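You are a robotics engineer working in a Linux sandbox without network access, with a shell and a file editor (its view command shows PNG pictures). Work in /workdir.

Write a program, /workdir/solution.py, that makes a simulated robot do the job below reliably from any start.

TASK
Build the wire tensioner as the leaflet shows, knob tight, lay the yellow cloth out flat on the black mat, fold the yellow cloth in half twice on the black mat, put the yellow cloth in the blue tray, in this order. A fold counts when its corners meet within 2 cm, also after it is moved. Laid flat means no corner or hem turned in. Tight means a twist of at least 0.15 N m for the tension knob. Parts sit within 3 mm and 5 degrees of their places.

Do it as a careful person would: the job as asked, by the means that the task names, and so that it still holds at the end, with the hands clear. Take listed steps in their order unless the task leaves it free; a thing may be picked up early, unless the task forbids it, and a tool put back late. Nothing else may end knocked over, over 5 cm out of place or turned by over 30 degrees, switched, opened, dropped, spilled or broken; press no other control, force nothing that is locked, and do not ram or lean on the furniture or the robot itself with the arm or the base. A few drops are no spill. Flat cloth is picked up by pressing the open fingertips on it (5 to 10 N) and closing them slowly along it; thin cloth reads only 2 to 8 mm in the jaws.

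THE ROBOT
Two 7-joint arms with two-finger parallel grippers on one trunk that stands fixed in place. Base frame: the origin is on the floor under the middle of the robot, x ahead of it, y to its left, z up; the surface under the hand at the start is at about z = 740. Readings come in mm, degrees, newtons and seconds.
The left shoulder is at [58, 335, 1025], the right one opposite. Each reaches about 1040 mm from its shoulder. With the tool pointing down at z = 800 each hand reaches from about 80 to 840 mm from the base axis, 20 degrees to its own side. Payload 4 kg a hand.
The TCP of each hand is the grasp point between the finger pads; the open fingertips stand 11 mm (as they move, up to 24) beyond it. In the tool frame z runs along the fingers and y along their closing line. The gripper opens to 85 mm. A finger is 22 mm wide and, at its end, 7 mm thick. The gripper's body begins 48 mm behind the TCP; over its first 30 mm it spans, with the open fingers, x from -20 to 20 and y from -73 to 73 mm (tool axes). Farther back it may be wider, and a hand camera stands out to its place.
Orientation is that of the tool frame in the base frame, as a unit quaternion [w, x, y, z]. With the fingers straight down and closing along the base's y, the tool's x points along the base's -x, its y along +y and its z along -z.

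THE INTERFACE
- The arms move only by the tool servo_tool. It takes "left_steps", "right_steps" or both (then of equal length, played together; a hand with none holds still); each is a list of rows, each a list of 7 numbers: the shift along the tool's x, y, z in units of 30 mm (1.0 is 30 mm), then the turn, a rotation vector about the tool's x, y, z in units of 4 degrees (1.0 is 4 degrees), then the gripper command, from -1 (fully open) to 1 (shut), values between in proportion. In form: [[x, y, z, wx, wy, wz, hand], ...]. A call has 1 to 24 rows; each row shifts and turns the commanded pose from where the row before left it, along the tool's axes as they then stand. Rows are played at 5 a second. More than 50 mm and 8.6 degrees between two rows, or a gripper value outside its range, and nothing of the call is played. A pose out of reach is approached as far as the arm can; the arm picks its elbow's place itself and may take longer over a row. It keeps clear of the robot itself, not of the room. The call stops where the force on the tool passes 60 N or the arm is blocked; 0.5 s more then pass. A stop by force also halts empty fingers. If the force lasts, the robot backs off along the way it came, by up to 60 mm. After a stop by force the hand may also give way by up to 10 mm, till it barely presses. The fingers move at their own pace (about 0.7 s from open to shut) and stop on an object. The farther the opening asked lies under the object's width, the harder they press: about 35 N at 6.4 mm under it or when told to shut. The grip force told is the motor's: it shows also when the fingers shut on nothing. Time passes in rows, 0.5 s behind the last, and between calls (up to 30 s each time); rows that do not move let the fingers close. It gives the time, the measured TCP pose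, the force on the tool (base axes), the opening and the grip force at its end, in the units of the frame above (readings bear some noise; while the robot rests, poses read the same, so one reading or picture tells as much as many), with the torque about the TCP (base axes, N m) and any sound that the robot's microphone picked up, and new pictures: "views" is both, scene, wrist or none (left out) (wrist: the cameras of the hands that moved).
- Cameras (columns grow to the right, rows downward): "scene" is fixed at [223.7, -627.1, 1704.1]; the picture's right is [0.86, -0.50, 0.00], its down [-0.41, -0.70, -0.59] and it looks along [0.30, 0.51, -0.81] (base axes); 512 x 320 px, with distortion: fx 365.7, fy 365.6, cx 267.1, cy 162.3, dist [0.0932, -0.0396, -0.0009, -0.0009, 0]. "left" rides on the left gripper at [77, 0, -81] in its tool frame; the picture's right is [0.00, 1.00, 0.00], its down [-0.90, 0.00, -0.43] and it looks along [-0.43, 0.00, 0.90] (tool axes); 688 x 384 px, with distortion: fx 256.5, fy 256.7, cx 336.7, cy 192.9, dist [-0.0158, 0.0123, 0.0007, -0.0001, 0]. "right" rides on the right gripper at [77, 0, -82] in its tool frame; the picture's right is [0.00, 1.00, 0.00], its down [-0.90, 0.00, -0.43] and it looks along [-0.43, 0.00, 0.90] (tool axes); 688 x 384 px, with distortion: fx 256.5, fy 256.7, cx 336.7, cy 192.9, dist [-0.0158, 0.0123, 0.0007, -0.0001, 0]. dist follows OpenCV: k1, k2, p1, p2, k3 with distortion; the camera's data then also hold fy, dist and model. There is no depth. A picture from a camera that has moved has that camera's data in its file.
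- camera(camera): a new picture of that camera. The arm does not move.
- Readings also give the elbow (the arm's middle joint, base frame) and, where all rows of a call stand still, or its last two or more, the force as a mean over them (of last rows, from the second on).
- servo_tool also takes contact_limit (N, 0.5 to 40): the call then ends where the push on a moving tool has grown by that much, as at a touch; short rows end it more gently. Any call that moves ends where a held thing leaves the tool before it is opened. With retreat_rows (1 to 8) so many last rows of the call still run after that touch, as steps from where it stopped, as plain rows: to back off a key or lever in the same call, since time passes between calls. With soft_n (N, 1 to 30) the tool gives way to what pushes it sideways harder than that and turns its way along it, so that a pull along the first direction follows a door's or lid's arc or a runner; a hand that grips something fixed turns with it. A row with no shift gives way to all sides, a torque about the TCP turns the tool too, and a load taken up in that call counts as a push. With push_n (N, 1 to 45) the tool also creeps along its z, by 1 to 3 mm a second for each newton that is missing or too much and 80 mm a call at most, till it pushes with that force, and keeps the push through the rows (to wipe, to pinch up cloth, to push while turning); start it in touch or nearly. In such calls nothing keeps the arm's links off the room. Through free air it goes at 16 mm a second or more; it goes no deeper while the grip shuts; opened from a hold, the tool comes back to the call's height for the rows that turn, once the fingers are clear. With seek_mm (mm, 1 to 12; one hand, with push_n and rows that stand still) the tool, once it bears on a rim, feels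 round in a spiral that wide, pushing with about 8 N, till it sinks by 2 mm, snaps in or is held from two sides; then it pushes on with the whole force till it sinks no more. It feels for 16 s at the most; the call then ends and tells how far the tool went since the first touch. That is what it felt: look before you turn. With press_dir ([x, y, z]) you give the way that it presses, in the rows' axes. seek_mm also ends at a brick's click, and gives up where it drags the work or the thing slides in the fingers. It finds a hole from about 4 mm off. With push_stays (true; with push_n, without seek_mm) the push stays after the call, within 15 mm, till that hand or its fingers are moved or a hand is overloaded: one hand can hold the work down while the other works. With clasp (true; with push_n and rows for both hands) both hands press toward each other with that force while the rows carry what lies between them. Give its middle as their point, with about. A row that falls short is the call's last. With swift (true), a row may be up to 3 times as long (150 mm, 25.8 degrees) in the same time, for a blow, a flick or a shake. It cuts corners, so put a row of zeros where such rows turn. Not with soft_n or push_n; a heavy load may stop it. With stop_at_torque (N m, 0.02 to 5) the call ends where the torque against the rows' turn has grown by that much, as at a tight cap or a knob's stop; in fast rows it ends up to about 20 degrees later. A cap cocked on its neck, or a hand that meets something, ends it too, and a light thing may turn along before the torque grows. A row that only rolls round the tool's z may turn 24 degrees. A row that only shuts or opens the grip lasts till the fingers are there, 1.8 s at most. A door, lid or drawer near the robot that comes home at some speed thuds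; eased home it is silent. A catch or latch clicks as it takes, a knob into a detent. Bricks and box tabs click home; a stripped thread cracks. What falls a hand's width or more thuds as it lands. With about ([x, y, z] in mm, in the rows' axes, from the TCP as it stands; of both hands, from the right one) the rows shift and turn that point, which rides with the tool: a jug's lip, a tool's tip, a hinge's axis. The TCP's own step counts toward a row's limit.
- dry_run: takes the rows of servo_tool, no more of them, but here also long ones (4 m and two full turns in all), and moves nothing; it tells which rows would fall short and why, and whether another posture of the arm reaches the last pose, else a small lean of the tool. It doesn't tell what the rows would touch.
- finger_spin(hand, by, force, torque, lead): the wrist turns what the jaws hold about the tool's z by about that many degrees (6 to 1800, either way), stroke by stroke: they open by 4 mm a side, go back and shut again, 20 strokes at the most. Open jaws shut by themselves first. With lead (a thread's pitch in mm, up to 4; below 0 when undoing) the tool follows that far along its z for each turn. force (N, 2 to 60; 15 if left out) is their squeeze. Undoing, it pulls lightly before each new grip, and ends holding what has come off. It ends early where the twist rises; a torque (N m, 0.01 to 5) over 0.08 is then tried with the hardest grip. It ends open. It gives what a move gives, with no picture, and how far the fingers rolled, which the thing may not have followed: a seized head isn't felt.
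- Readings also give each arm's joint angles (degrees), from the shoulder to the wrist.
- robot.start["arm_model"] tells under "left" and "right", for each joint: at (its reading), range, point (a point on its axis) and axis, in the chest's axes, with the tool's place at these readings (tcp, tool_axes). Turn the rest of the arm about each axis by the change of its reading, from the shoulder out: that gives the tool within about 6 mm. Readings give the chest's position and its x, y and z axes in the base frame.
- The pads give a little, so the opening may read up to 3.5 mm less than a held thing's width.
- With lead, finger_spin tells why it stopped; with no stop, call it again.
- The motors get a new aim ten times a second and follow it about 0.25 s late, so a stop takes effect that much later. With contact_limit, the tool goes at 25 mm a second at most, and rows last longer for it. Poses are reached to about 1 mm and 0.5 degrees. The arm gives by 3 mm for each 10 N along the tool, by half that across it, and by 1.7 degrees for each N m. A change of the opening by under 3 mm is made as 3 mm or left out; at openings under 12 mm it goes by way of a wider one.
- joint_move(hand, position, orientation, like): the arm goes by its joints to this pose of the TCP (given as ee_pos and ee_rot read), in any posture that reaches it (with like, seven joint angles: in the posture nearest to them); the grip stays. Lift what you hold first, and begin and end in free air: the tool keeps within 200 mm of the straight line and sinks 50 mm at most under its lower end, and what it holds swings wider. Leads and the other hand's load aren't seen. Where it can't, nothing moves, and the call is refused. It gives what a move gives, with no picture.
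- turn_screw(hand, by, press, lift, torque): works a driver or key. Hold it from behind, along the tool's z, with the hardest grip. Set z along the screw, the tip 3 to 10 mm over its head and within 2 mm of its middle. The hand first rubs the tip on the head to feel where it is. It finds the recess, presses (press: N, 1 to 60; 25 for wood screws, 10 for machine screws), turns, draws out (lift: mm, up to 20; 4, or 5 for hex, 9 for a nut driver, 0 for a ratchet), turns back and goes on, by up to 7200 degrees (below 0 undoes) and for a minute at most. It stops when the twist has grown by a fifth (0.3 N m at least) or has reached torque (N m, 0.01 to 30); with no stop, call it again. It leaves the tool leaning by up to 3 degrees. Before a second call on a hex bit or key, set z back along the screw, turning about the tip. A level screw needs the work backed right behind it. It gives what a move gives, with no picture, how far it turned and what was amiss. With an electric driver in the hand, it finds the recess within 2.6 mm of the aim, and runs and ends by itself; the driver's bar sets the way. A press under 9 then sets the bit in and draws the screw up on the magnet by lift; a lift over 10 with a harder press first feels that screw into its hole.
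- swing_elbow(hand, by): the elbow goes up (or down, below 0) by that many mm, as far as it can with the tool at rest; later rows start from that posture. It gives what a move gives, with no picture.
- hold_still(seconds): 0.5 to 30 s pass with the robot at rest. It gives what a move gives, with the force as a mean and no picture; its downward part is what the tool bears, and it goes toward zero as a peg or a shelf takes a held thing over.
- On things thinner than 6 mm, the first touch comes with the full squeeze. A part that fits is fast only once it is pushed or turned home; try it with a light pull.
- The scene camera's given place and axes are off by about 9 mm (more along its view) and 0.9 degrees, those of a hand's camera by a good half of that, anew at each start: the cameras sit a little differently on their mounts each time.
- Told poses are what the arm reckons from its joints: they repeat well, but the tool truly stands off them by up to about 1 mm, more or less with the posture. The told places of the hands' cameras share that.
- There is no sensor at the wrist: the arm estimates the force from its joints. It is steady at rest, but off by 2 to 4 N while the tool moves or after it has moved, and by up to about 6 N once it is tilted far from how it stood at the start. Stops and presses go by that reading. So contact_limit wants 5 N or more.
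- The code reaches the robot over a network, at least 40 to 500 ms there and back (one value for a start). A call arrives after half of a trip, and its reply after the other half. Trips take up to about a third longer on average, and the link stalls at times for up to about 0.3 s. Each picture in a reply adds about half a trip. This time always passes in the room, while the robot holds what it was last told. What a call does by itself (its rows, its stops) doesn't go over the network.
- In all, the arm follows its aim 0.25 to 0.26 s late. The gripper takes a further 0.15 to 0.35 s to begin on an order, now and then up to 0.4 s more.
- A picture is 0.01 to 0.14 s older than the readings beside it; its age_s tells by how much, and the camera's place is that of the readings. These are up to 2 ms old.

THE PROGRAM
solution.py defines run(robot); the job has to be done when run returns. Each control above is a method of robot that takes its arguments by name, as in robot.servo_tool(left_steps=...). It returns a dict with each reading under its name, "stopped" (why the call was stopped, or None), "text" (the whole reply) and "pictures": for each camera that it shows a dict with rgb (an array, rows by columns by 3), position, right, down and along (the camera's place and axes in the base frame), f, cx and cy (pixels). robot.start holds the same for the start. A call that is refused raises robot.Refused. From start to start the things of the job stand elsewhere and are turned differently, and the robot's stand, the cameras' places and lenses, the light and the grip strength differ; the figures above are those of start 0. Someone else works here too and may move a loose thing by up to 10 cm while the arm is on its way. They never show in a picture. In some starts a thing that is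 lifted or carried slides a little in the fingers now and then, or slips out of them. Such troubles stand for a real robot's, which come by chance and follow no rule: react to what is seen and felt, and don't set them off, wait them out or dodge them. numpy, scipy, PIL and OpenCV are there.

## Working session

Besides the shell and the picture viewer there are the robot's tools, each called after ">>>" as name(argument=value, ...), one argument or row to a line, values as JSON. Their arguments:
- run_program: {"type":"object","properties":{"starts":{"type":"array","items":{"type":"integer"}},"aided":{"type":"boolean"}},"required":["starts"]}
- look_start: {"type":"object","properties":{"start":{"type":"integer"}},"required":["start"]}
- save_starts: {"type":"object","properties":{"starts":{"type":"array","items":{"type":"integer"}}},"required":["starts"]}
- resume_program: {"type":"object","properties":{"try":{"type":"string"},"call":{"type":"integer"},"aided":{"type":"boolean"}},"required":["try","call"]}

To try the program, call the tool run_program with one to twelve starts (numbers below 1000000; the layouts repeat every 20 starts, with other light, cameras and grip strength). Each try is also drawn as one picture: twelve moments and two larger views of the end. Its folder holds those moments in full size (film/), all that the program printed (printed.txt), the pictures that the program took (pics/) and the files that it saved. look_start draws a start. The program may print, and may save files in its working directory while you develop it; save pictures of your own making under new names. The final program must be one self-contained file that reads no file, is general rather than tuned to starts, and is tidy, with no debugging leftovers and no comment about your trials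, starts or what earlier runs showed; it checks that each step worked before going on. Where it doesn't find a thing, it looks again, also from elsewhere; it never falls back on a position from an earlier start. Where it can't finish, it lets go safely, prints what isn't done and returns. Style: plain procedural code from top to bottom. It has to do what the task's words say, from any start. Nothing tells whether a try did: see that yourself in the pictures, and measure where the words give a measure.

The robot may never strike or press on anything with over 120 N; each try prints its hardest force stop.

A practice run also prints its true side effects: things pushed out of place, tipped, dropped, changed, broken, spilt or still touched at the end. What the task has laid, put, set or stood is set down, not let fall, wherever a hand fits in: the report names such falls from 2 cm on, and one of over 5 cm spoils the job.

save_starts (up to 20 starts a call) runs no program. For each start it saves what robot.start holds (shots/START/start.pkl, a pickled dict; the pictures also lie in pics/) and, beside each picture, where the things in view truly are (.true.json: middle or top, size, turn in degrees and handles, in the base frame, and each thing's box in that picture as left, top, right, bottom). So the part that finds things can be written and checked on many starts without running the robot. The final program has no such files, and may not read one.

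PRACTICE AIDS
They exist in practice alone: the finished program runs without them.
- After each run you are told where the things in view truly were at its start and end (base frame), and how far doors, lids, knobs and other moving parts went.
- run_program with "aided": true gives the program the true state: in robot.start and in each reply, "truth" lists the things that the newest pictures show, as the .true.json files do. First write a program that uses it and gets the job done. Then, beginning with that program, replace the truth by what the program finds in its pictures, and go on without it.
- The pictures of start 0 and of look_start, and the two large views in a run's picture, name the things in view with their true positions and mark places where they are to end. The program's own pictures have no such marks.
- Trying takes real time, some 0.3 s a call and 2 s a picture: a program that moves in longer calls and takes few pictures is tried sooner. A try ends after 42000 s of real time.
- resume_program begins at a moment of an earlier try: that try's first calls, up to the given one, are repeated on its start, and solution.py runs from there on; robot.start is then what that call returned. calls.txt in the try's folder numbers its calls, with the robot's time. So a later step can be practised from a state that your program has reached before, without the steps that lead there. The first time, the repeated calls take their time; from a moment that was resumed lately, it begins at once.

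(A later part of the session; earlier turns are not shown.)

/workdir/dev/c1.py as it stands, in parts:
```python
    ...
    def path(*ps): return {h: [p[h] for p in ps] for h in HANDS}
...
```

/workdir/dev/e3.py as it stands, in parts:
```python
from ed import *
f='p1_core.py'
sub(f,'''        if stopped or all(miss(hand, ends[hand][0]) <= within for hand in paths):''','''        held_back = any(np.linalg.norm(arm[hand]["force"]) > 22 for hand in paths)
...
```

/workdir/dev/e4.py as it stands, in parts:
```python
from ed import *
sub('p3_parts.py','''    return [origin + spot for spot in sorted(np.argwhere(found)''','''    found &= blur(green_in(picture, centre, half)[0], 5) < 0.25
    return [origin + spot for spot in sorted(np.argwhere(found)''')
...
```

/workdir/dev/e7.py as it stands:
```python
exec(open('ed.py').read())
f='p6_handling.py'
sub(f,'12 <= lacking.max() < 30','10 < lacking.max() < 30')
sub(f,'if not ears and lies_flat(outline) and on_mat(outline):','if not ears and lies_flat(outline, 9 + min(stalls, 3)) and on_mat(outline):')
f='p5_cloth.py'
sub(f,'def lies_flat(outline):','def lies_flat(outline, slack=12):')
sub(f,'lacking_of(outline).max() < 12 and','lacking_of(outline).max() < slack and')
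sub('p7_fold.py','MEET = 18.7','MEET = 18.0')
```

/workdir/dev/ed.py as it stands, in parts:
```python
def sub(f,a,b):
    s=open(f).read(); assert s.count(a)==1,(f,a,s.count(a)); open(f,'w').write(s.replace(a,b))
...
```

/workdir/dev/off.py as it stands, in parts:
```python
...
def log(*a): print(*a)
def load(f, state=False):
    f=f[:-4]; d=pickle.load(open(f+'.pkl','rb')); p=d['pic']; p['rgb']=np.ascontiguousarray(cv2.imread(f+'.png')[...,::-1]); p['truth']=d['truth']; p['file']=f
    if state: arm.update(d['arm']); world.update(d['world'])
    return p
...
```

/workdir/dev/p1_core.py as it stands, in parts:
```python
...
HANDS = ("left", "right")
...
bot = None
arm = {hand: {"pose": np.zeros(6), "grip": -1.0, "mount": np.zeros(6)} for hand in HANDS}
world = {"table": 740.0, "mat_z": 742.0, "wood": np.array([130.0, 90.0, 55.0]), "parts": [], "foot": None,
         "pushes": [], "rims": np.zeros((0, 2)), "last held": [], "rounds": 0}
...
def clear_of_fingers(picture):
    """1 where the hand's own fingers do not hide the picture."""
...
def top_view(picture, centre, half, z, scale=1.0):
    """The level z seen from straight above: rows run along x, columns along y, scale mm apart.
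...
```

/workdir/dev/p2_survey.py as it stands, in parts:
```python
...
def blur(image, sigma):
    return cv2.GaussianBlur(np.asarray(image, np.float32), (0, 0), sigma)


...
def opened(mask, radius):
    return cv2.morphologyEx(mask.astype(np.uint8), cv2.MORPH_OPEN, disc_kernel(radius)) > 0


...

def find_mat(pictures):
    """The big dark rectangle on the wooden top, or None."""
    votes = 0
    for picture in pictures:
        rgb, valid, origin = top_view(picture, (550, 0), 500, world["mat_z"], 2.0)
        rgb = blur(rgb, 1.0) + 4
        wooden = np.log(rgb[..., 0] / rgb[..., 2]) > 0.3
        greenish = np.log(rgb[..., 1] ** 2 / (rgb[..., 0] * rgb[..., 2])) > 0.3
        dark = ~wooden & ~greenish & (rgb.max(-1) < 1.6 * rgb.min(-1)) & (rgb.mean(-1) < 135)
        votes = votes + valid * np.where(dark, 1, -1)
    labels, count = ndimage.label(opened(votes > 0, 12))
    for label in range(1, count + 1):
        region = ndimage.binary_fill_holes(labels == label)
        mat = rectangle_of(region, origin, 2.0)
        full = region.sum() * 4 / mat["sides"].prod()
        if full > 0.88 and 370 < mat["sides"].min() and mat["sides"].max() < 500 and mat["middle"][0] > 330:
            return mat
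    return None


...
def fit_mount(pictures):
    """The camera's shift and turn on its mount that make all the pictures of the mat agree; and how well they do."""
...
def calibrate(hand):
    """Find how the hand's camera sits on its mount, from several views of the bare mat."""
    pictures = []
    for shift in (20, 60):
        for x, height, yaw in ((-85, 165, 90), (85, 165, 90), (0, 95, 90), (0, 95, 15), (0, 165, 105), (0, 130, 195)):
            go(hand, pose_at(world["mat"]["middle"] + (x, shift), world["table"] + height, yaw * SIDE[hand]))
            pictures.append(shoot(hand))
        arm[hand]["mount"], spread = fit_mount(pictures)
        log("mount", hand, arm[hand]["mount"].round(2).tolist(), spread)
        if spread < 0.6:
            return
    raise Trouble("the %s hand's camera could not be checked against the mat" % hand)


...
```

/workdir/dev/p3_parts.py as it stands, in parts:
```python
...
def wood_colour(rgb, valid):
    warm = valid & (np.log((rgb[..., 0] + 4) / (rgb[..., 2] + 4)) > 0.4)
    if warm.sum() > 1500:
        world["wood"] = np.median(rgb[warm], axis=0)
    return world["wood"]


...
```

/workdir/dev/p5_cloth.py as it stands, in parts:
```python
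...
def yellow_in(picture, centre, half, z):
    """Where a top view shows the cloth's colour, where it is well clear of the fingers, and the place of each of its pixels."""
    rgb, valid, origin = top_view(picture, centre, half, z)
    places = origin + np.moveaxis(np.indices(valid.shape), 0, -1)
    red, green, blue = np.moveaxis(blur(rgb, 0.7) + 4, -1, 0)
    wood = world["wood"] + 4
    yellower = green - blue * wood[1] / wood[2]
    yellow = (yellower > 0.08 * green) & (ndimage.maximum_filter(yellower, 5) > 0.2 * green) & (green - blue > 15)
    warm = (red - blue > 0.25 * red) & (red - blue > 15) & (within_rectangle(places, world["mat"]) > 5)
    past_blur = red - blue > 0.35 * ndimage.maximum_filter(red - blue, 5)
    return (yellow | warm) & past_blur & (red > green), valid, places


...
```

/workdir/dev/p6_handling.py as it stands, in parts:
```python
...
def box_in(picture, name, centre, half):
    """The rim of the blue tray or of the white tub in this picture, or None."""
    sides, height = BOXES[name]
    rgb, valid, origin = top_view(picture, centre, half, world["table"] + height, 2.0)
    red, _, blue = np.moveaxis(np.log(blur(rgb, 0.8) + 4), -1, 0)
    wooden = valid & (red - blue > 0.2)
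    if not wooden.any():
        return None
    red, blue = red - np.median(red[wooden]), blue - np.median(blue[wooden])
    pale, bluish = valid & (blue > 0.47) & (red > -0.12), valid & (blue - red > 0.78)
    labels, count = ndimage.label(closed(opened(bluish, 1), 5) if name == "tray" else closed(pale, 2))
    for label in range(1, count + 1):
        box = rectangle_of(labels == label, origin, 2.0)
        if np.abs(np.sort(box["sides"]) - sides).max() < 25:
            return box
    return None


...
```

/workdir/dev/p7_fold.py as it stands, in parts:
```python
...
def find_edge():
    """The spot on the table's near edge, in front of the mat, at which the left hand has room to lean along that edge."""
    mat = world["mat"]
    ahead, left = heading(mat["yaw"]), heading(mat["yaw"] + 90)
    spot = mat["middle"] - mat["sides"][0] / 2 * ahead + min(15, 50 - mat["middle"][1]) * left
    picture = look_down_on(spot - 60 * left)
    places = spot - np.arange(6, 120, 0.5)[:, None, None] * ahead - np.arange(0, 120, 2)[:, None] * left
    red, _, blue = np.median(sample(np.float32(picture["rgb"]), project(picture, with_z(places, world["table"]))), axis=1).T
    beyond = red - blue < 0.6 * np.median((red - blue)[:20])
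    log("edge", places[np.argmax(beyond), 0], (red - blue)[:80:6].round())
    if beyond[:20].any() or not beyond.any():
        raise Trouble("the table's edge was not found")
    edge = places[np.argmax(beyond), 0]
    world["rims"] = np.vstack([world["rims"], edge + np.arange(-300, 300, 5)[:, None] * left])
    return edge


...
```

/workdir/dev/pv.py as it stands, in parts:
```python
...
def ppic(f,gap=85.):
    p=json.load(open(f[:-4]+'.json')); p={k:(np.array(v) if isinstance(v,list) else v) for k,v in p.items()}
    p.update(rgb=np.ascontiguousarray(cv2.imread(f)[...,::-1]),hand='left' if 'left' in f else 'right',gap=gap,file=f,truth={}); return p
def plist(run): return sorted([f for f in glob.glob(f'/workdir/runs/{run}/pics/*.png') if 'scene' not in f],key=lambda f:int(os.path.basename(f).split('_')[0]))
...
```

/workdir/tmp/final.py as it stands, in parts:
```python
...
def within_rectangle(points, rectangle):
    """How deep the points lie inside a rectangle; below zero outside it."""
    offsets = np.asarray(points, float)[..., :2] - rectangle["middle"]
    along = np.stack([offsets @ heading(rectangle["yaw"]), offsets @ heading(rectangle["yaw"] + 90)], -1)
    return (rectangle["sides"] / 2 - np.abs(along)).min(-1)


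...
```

View /workdir/tmp/m.png

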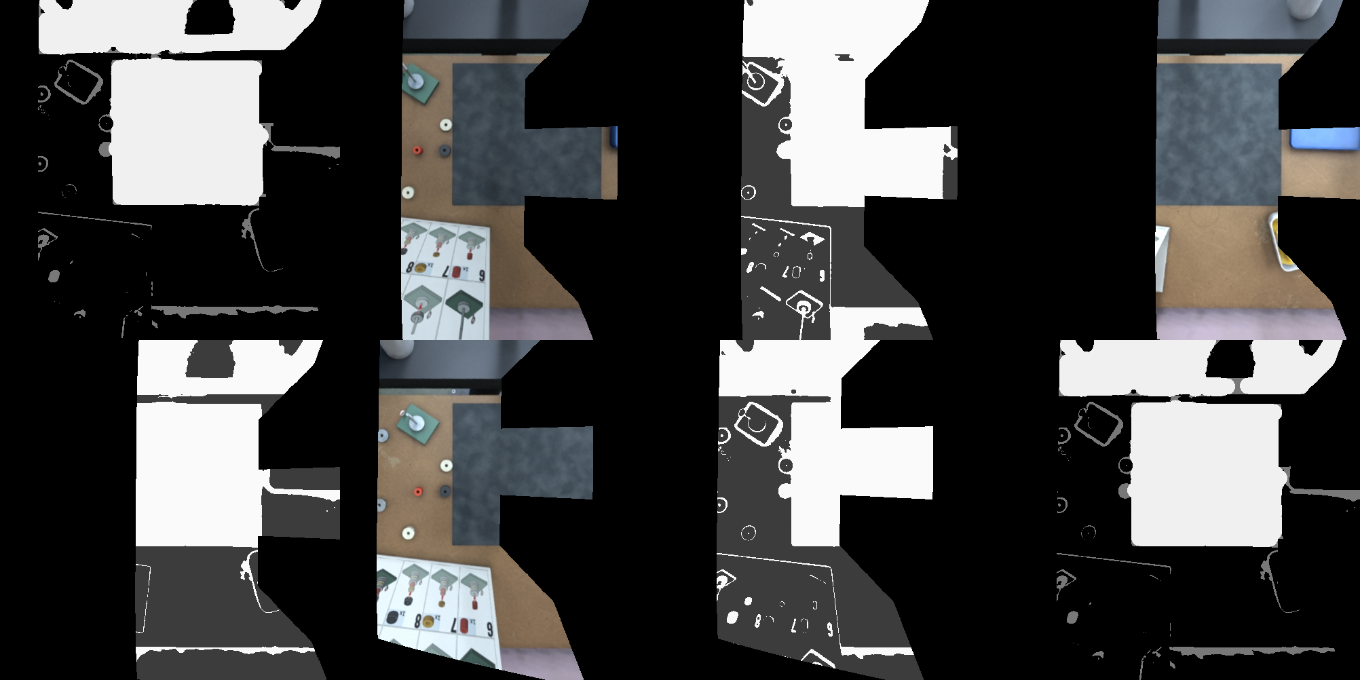

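```bash
cd /workdir/dev; cat > wb.py <<'E'
import sys; sys.argv=['x']; __name__='m'
exec(open('/workdir/dev/pv.py').read())
L=pickle.load(open('layouts.pkl','rb'))
MAT={}
for i in range(20):
    for h in ('scene','left','right'):
        for x in json.load(open(f'/workdir/shots/{i}/pics/000_{h}.true.json'))['things']:
            if x['name']=='black mat': MAT[i]=np.array((x.get('top') or x.get('centre'))[:2])
seen={}
for r in sorted(glob.glob('/workdir/runs/*_start*')):
    run=os.path.basename(r); s=int(run.split('start')[1].split('_')[0]) if run.split('start')[1].isdigit() else None
    if s is None: continue
    fs=sorted(glob.glob(r+'/pics/0[0-5]*_[lr]*.png'))
    if len(fs)>14 and abs(json.load(open(fs[2][:-4]+'.json'))['position'][2]-1200)<10: seen[s]=fs
pickle.dump((MAT,seen),open('wb.pkl','wb'))
R=[]
for s,fs in seen.items():
    m=MAT[s%20]; rect={'middle':m,'sides':np.array([420,440]),'yaw':0}; row=[]
    for h in HANDS:
        A=[]
        for f in [f for f in fs[2:17] if h in f][:7]:
            p=ppic(f,0. if 0 else 85.); rgb,v,o=top_view(p,m,330,742,4.); g=o+4*np.moveaxis(np.indices(v.shape),0,-1); d=within_rectangle(g,rect)
            a=np.log(np.median(rgb[v&(d>25)],0)+4); w=v&(d<-20)&(d>-45)&(g[...,0]>m[0]-200)
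            b=np.log(np.median(rgb[w],0)+4) if w.sum()>50 else a*np.nan
            A.append([a[0]-a[2],2*a[1]-a[0]-a[2],np.exp(a[1]),b[0]-b[2],2*b[1]-b[0]-b[2],np.exp(b[1])])
        R.append([s,h=='left',*np.nanmedian(A,0),np.nanstd(A,0)[0],np.nanstd(A,0)[3]])
R=np.array(R); print(len(seen)); print('mat rb, gg, level | wood rb gg level | sd'); print(np.percentile(R[:,2:],[0,2,10,50,90,98,100],axis=0))
print(np.percentile(R[:,5]-R[:,2],[0,2,10,50,90,98,100]),np.percentile(R[:,6]-R[:,3],[0,2,10,50,90,98,100])); print(R[R[:,0]==188])
E
time python3 wb.py
```

```text
118
mat rb, gg, level | wood rb gg level | sd
[[ -0.25   0.01  61.     0.36   0.05  82.31   0.     0.01]
 [ -0.15   0.03  67.93   0.48   0.05  89.17   0.     0.02]
 [ -0.1    0.04  73.85   0.54   0.07  99.08   0.     0.02]
 [ -0.02   0.07  87.12   0.62   0.11 119.05   0.     0.05]
 [  0.08   0.1  101.51   0.72   0.15 141.13   0.     0.24]
 [  0.12   0.13 109.27   0.78   0.18 149.41   0.     0.43]
 [  0.23   0.17 123.94   0.85   0.21 172.68   0.     0.47]]
[0.52 0.57 0.61 0.64 0.66 0.67 0.69] [-0.    0.01  0.02  0.04  0.06  0.08  0.09]
[[188.     1.    -0.25   0.04  93.79   0.36   0.07 122.18   0.     0.05]
 [188.     0.    -0.13   0.01 108.85   0.51   0.07 143.79   0.     0.03]]
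real	0m28.905s
user	0m19.659s
sys	0m2.084s
```

```bash
cd /workdir/dev; cat > /tmp/t.py <<'E'
import sys; sys.argv=['x']; __name__='m'
exec(open('/workdir/dev/pv.py').read())
MAT,seen=pickle.load(open('wb.pkl','rb')); R=[]
for s,fs in seen.items():
    m=MAT[s%20]; rect={'middle':m,'sides':np.array([420,440]),'yaw':0}
    for h in HANDS:
        f=[f for f in fs[2:17] if h in f][1]
        p=ppic(f); rgb,v,o=top_view(p,m,330,742,4.); g=o+4*np.moveaxis(np.indices(v.shape),0,-1); d=within_rectangle(g,rect)
        a=np.log(np.mean(rgb[v&(d>25)],0))
        p=ppic([f for f in fs[:2] if h in f][0]); px=p['rgb'][ndimage.binary_erosion(clear_of_fingers(p)==0,iterations=22)].astype(float)
        px=px[px.sum(1)<np.percentile(px.sum(1),70)]; b=np.log(np.mean(px,0))
        R.append([a[0]-a[2],2*a[1]-a[0]-a[2],(a-b)[0]-(a-b)[2],(a-b)@[-1,2,-1],np.exp(b[1]),len(px)])
print(np.percentile(R,[0,2,10,50,90,98,100],axis=0))
E
time python3 /tmp/t.py
```

```text
[[   -0.26     0.01    -0.52    -0.01    30.77 20510.  ]
 [   -0.16     0.03    -0.43     0.      34.72 20577.8 ]
 [   -0.11     0.05    -0.38     0.02    38.91 20612.5 ]
 [   -0.01     0.07    -0.26     0.03    50.32 20689.  ]
 [    0.08     0.11    -0.12     0.04    66.88 20723.  ]
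 [    0.13     0.14    -0.07     0.05    74.84 20728.  ]
 [    0.24     0.18    -0.05     0.06    77.25 20730.  ]]
real	0m7.353s
user	0m5.960s
sys	0m0.410s
```

```bash
cd /workdir/dev; python3 - <<'E'
from ed import *
f='p2_survey.py'
sub(f,'''def find_mat(pictures):''','''def warmth_of(rgb):
    """How much redder than blue these colours are, as a logarithm."""
    return np.log((rgb[..., 0] + 4) / (rgb[..., 2] + 4))


def cast_of(picture):
    """The camera's colour cast: the warmth with which it shows the grey mat, told by the warmer wood that lies round it."""
    warmth = warmth_of(blur(np.float32(picture["rgb"]), 2.0))[clear_of_fingers(picture) > 0]
    return max(np.arange(-0.4, 0.4, 0.02),
               key=lambda cast: np.mean(np.abs(warmth - cast) < 0.04) * np.mean(np.abs(warmth - cast - 0.62) < 0.1))


def find_mat(pictures):''')
sub(f,'''        rgb = blur(rgb, 1.0) + 4
        wooden = np.log(rgb[..., 0] / rgb[..., 2]) > 0.3
''','''        rgb = blur(rgb, 1.0) + 4
        wooden = warmth_of(rgb) > cast_of(picture) + 0.3
''')
sub(f,'rgb.mean(-1) < 135','rgb.mean(-1) < 155')
sub(f,'opened(votes > 0, 12)','opened(votes > 0, 25)')
sub(f,'''        arm[hand]["mount"], spread = fit_mount(pictures)
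''','''        arm[hand]["cast"] = cast_of(pictures[0])
        arm[hand]["mount"], spread = fit_mount(pictures)
''')
sub('p1_core.py','"mount": np.zeros(6)}','"mount": np.zeros(6), "cast": 0.0}')
sub('p3_parts.py','''    warm = valid & (np.log((rgb[..., 0] + 4) / (rgb[..., 2] + 4)) > 0.4)
''','''    """The colour of the wooden top as the right camera shows it: in this view or, if that has too little of it, in the last."""
    warm = valid & (warmth_of(rgb) > arm["right"]["cast"] + 0.41)
''')
sub('p6_handling.py','wooden = valid & (red - blue > 0.2)','wooden = valid & (red - blue > arm[picture["hand"]]["cast"] + 0.23)')
sub('p5_cloth.py','''    warm = (red - blue > 0.25 * red) & (red - blue > 15) & (within_rectangle(places, world["mat"]) > 5)
    past_blur = red - blue > 0.35 * ndimage.maximum_filter(red - blue, 5)
''','''    redder = red - blue * np.exp(arm[picture["hand"]]["cast"] + 0.02)
    warm = (redder > 0.25 * red) & (redder > 15) & (within_rectangle(places, world["mat"]) > 5)
    past_blur = redder > 0.35 * ndimage.maximum_filter(redder, 5)
''')
f='p7_fold.py'
sub(f,'np.arange(6, 120, 0.5)[:, None, None]','np.arange(-12, 120, 0.5)[:, None, None]')
sub(f,'''    beyond = red - blue < 0.6 * np.median((red - blue)[:20])
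''','''    redder = red - blue * np.exp(arm["left"]["cast"])
    beyond = (redder < 0.56 * redder[:70].max()) & (np.arange(len(redder)) > redder[:70].argmax())
''')
sub(f,'if beyond[:20].any() or not beyond.any():','if redder[:70].max() < 15 or not beyond.any():')
E
cat > /tmp/t.py <<'E'
import sys; sys.argv=['x']; __name__='m'
exec(open('/workdir/dev/pv.py').read())
old={}
for _f in sorted(glob.glob('/workdir/dev/old/ctx23/p[0-9]*.py')): exec(open(_f).read(),old)
MAT,seen=pickle.load(open('wb.pkl','rb')); R=[];O=[];C=[]
for s,fs in seen.items():
    m=MAT[s%20]; rect={'middle':m,'sides':np.array([420,440]),'yaw':0}
    P=[p for p in map(ppic,fs[2:6]) if abs(p['position'][2]-1200)<10 and p['hand']=='left']
    a=find_mat(P[:2]) or (print('needs more',s,len(P)) or find_mat(P)); b=old['find_mat'](P)
    if a: R.append([*a['sides'],*(a['middle']-m),a['yaw']])
    if a and np.abs(a['sides']-(420,440)).max()>16: print(s,a)
    if b: O.append([*b['sides'],*(b['middle']-m),b['yaw']])
    for h in HANDS:
        p=[p for p in map(ppic,[f for f in fs[2:17] if h in f]) if p['position'][2]<1100][0]
        rgb,v,o=top_view(p,m,330,742,4.); g=o+4*np.moveaxis(np.indices(v.shape),0,-1); t=warmth_of(np.median(rgb[v&(within_rectangle(g,rect)>25)],0))
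        C.append([cast_of(p)-t,max([cast_of(q)-t for q in P],key=abs) if h=='left' else 0])
for X in (R,O,C): print(len(X)); print(np.percentile(X,[0,5,50,95,100],axis=0).T)
E
time python3 /tmp/t.py
```

```text
88 {'middle': array([456.,  49.]), 'sides': array([402., 428.]), 'yaw': 0.0}
148 {'middle': array([454.,  49.]), 'sides': array([402., 432.]), 'yaw': 0.0}
118
[[402.   408.   420.   428.   432.  ]
 [428.   432.   440.   446.   450.  ]
 [-11.    -6.     1.1    9.71  17.  ]
 [-11.    -9.12  -2.     4.     8.  ]
 [ -0.74  -0.36   0.     0.07   0.68]]
118
[[402.   408.   420.   428.   436.57]
 [428.   431.7  440.   448.   471.86]
 [-10.    -6.     1.63   9.69  17.  ]
 [-11.    -9.15  -2.     5.     8.2 ]
 [ -0.77  -0.35   0.     0.     0.69]]
236
[[-0.03 -0.02 -0.    0.01  0.02]
 [-0.01 -0.    0.    0.02  0.02]]
real	0m55.134s
user	0m52.175s
sys	0m3.318s
```

```bash
cd /workdir/dev; cat > /tmp/t.py <<'E'
import sys; sys.argv=['x']; __name__='m'
exec(open('/workdir/dev/pv.py').read())
MAT,seen=pickle.load(open('wb.pkl','rb')); out=[]
def log(*a): pass
for s in (180,181,182,183,184,185,187,188,189,190,191):
    run=f'128_start{s}'; fs=plist(run); P=[p for p in map(ppic,fs[2:12]) if p['hand']=='left']; W=[p for p in P if p['position'][2]>1150]; Cc=[p for p in P if p['position'][2]<1150]
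    arm['left']['mount']=np.zeros(6); world['mat']=find_mat(W[:2]); arm['left']['cast']=cast_of(Cc[0]); arm['left']['mount']=fit_mount(Cc)[0]; world['mat']=find_mat(W[:2])
    f=[f for f in fs if 'left' in f and abs(json.load(open(f[:-4]+'.json'))['right'][0]+0.866)<0.02 and abs(json.load(open(f[:-4]+'.json'))['position'][2]-1020)<8][0]
    look_down_on=lambda xy: ppic(f)
    out.append((s,round(find_edge()[0]-(MAT[s%20][0]-235),1),(world['mat']['middle']-MAT[s%20]).round().tolist(),world['mat']['sides'].round().tolist()))
for o in out: print(*o)
E
time python3 /tmp/t.py; python3 pv.py 128_start186 2 15 5 320
```

```text
180 0.0 [0.0, -1.0] [420.0, 440.0]
181 1.0 [-0.0, -1.0] [420.0, 440.0]
182 -0.0 [1.0, -0.0] [418.0, 438.0]
183 -0.0 [1.0, 1.0] [418.0, 440.0]
184 0.0 [0.0, -1.0] [420.0, 440.0]
185 0.0 [0.0, 0.0] [420.0, 442.0]
187 0.0 [0.0, -1.0] [420.0, 440.0]
188 0.0 [0.0, -1.0] [420.0, 440.0]
189 -0.5 [-1.0, 1.0] [418.0, 440.0]
190 -0.5 [-1.0, -1.0] [418.0, 440.0]
191 -0.0 [-0.0, 2.0] [420.0, 438.0]
200 {'middle': array([542., 103.]), 'sides': array([418., 440.]), 'yaw': 0.0}
real	0m17.312s
user	0m17.472s
sys	0m1.140s
```

View /workdir/tmp/m.png

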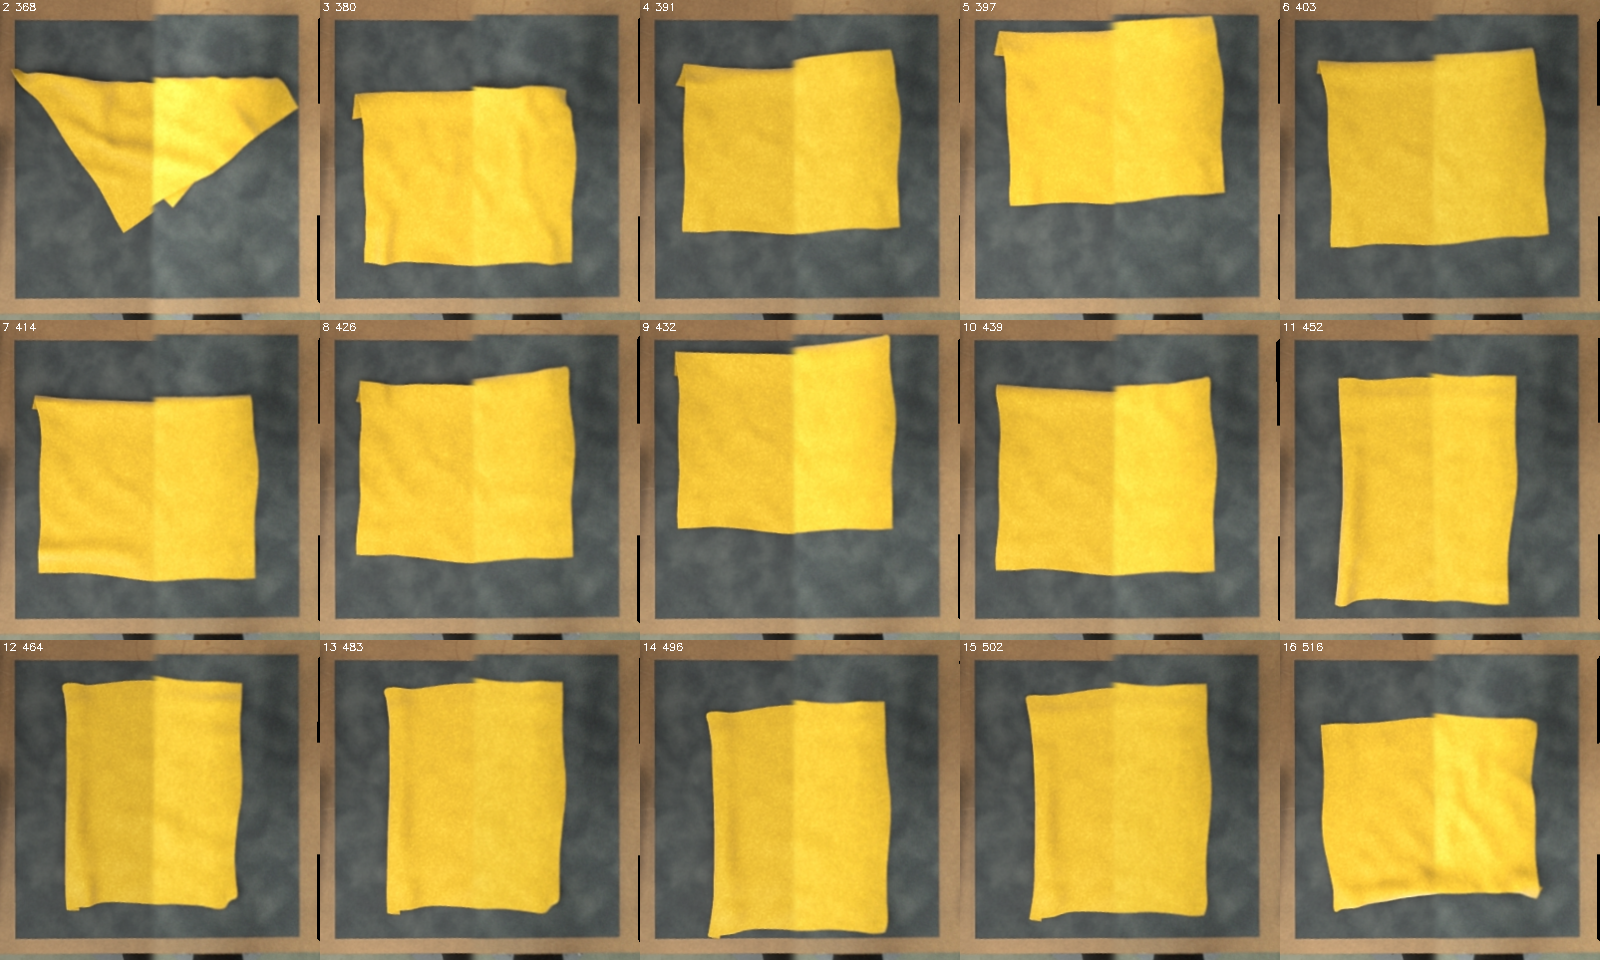

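```bash
cd /workdir/dev; cp p?_*.py old/ctx23/; python3 pv.py 128_start186 84 116 15 112
```

```text
200 {'middle': array([542., 103.]), 'sides': array([418., 440.]), 'yaw': 0.0}
```

View /workdir/tmp/m.png

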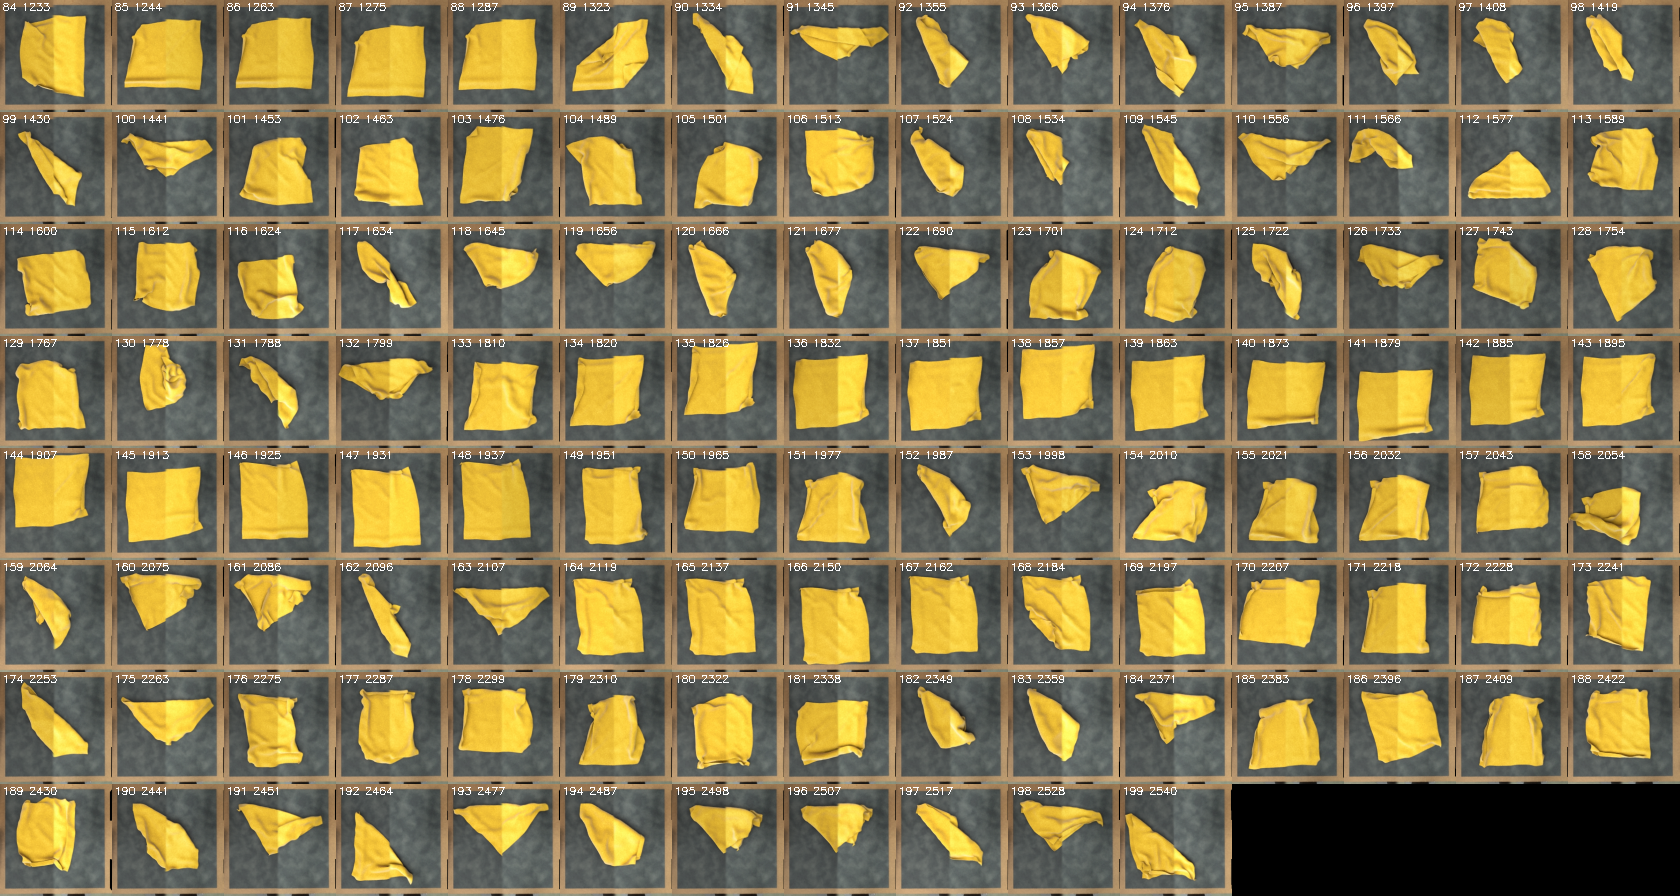

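```bash
cd /workdir/dev; python3 pv.py 128_start191 0 80 13 125; cp ../tmp/m.png ../tmp/a.png; python3 pv.py 128_start184 0 39 13 125; python3 -c "
import cv2,numpy as np
cv2.imwrite('/workdir/tmp/m.png',np.vstack([cv2.imread('/workdir/tmp/a.png'),cv2.imread('/workdir/tmp/m.png')]))"
```

```text
62 {'middle': array([448.,  46.]), 'sides': array([418., 438.]), 'yaw': 0.0}
38 {'middle': array([444.,  98.]), 'sides': array([422., 442.]), 'yaw': 0.0}
```

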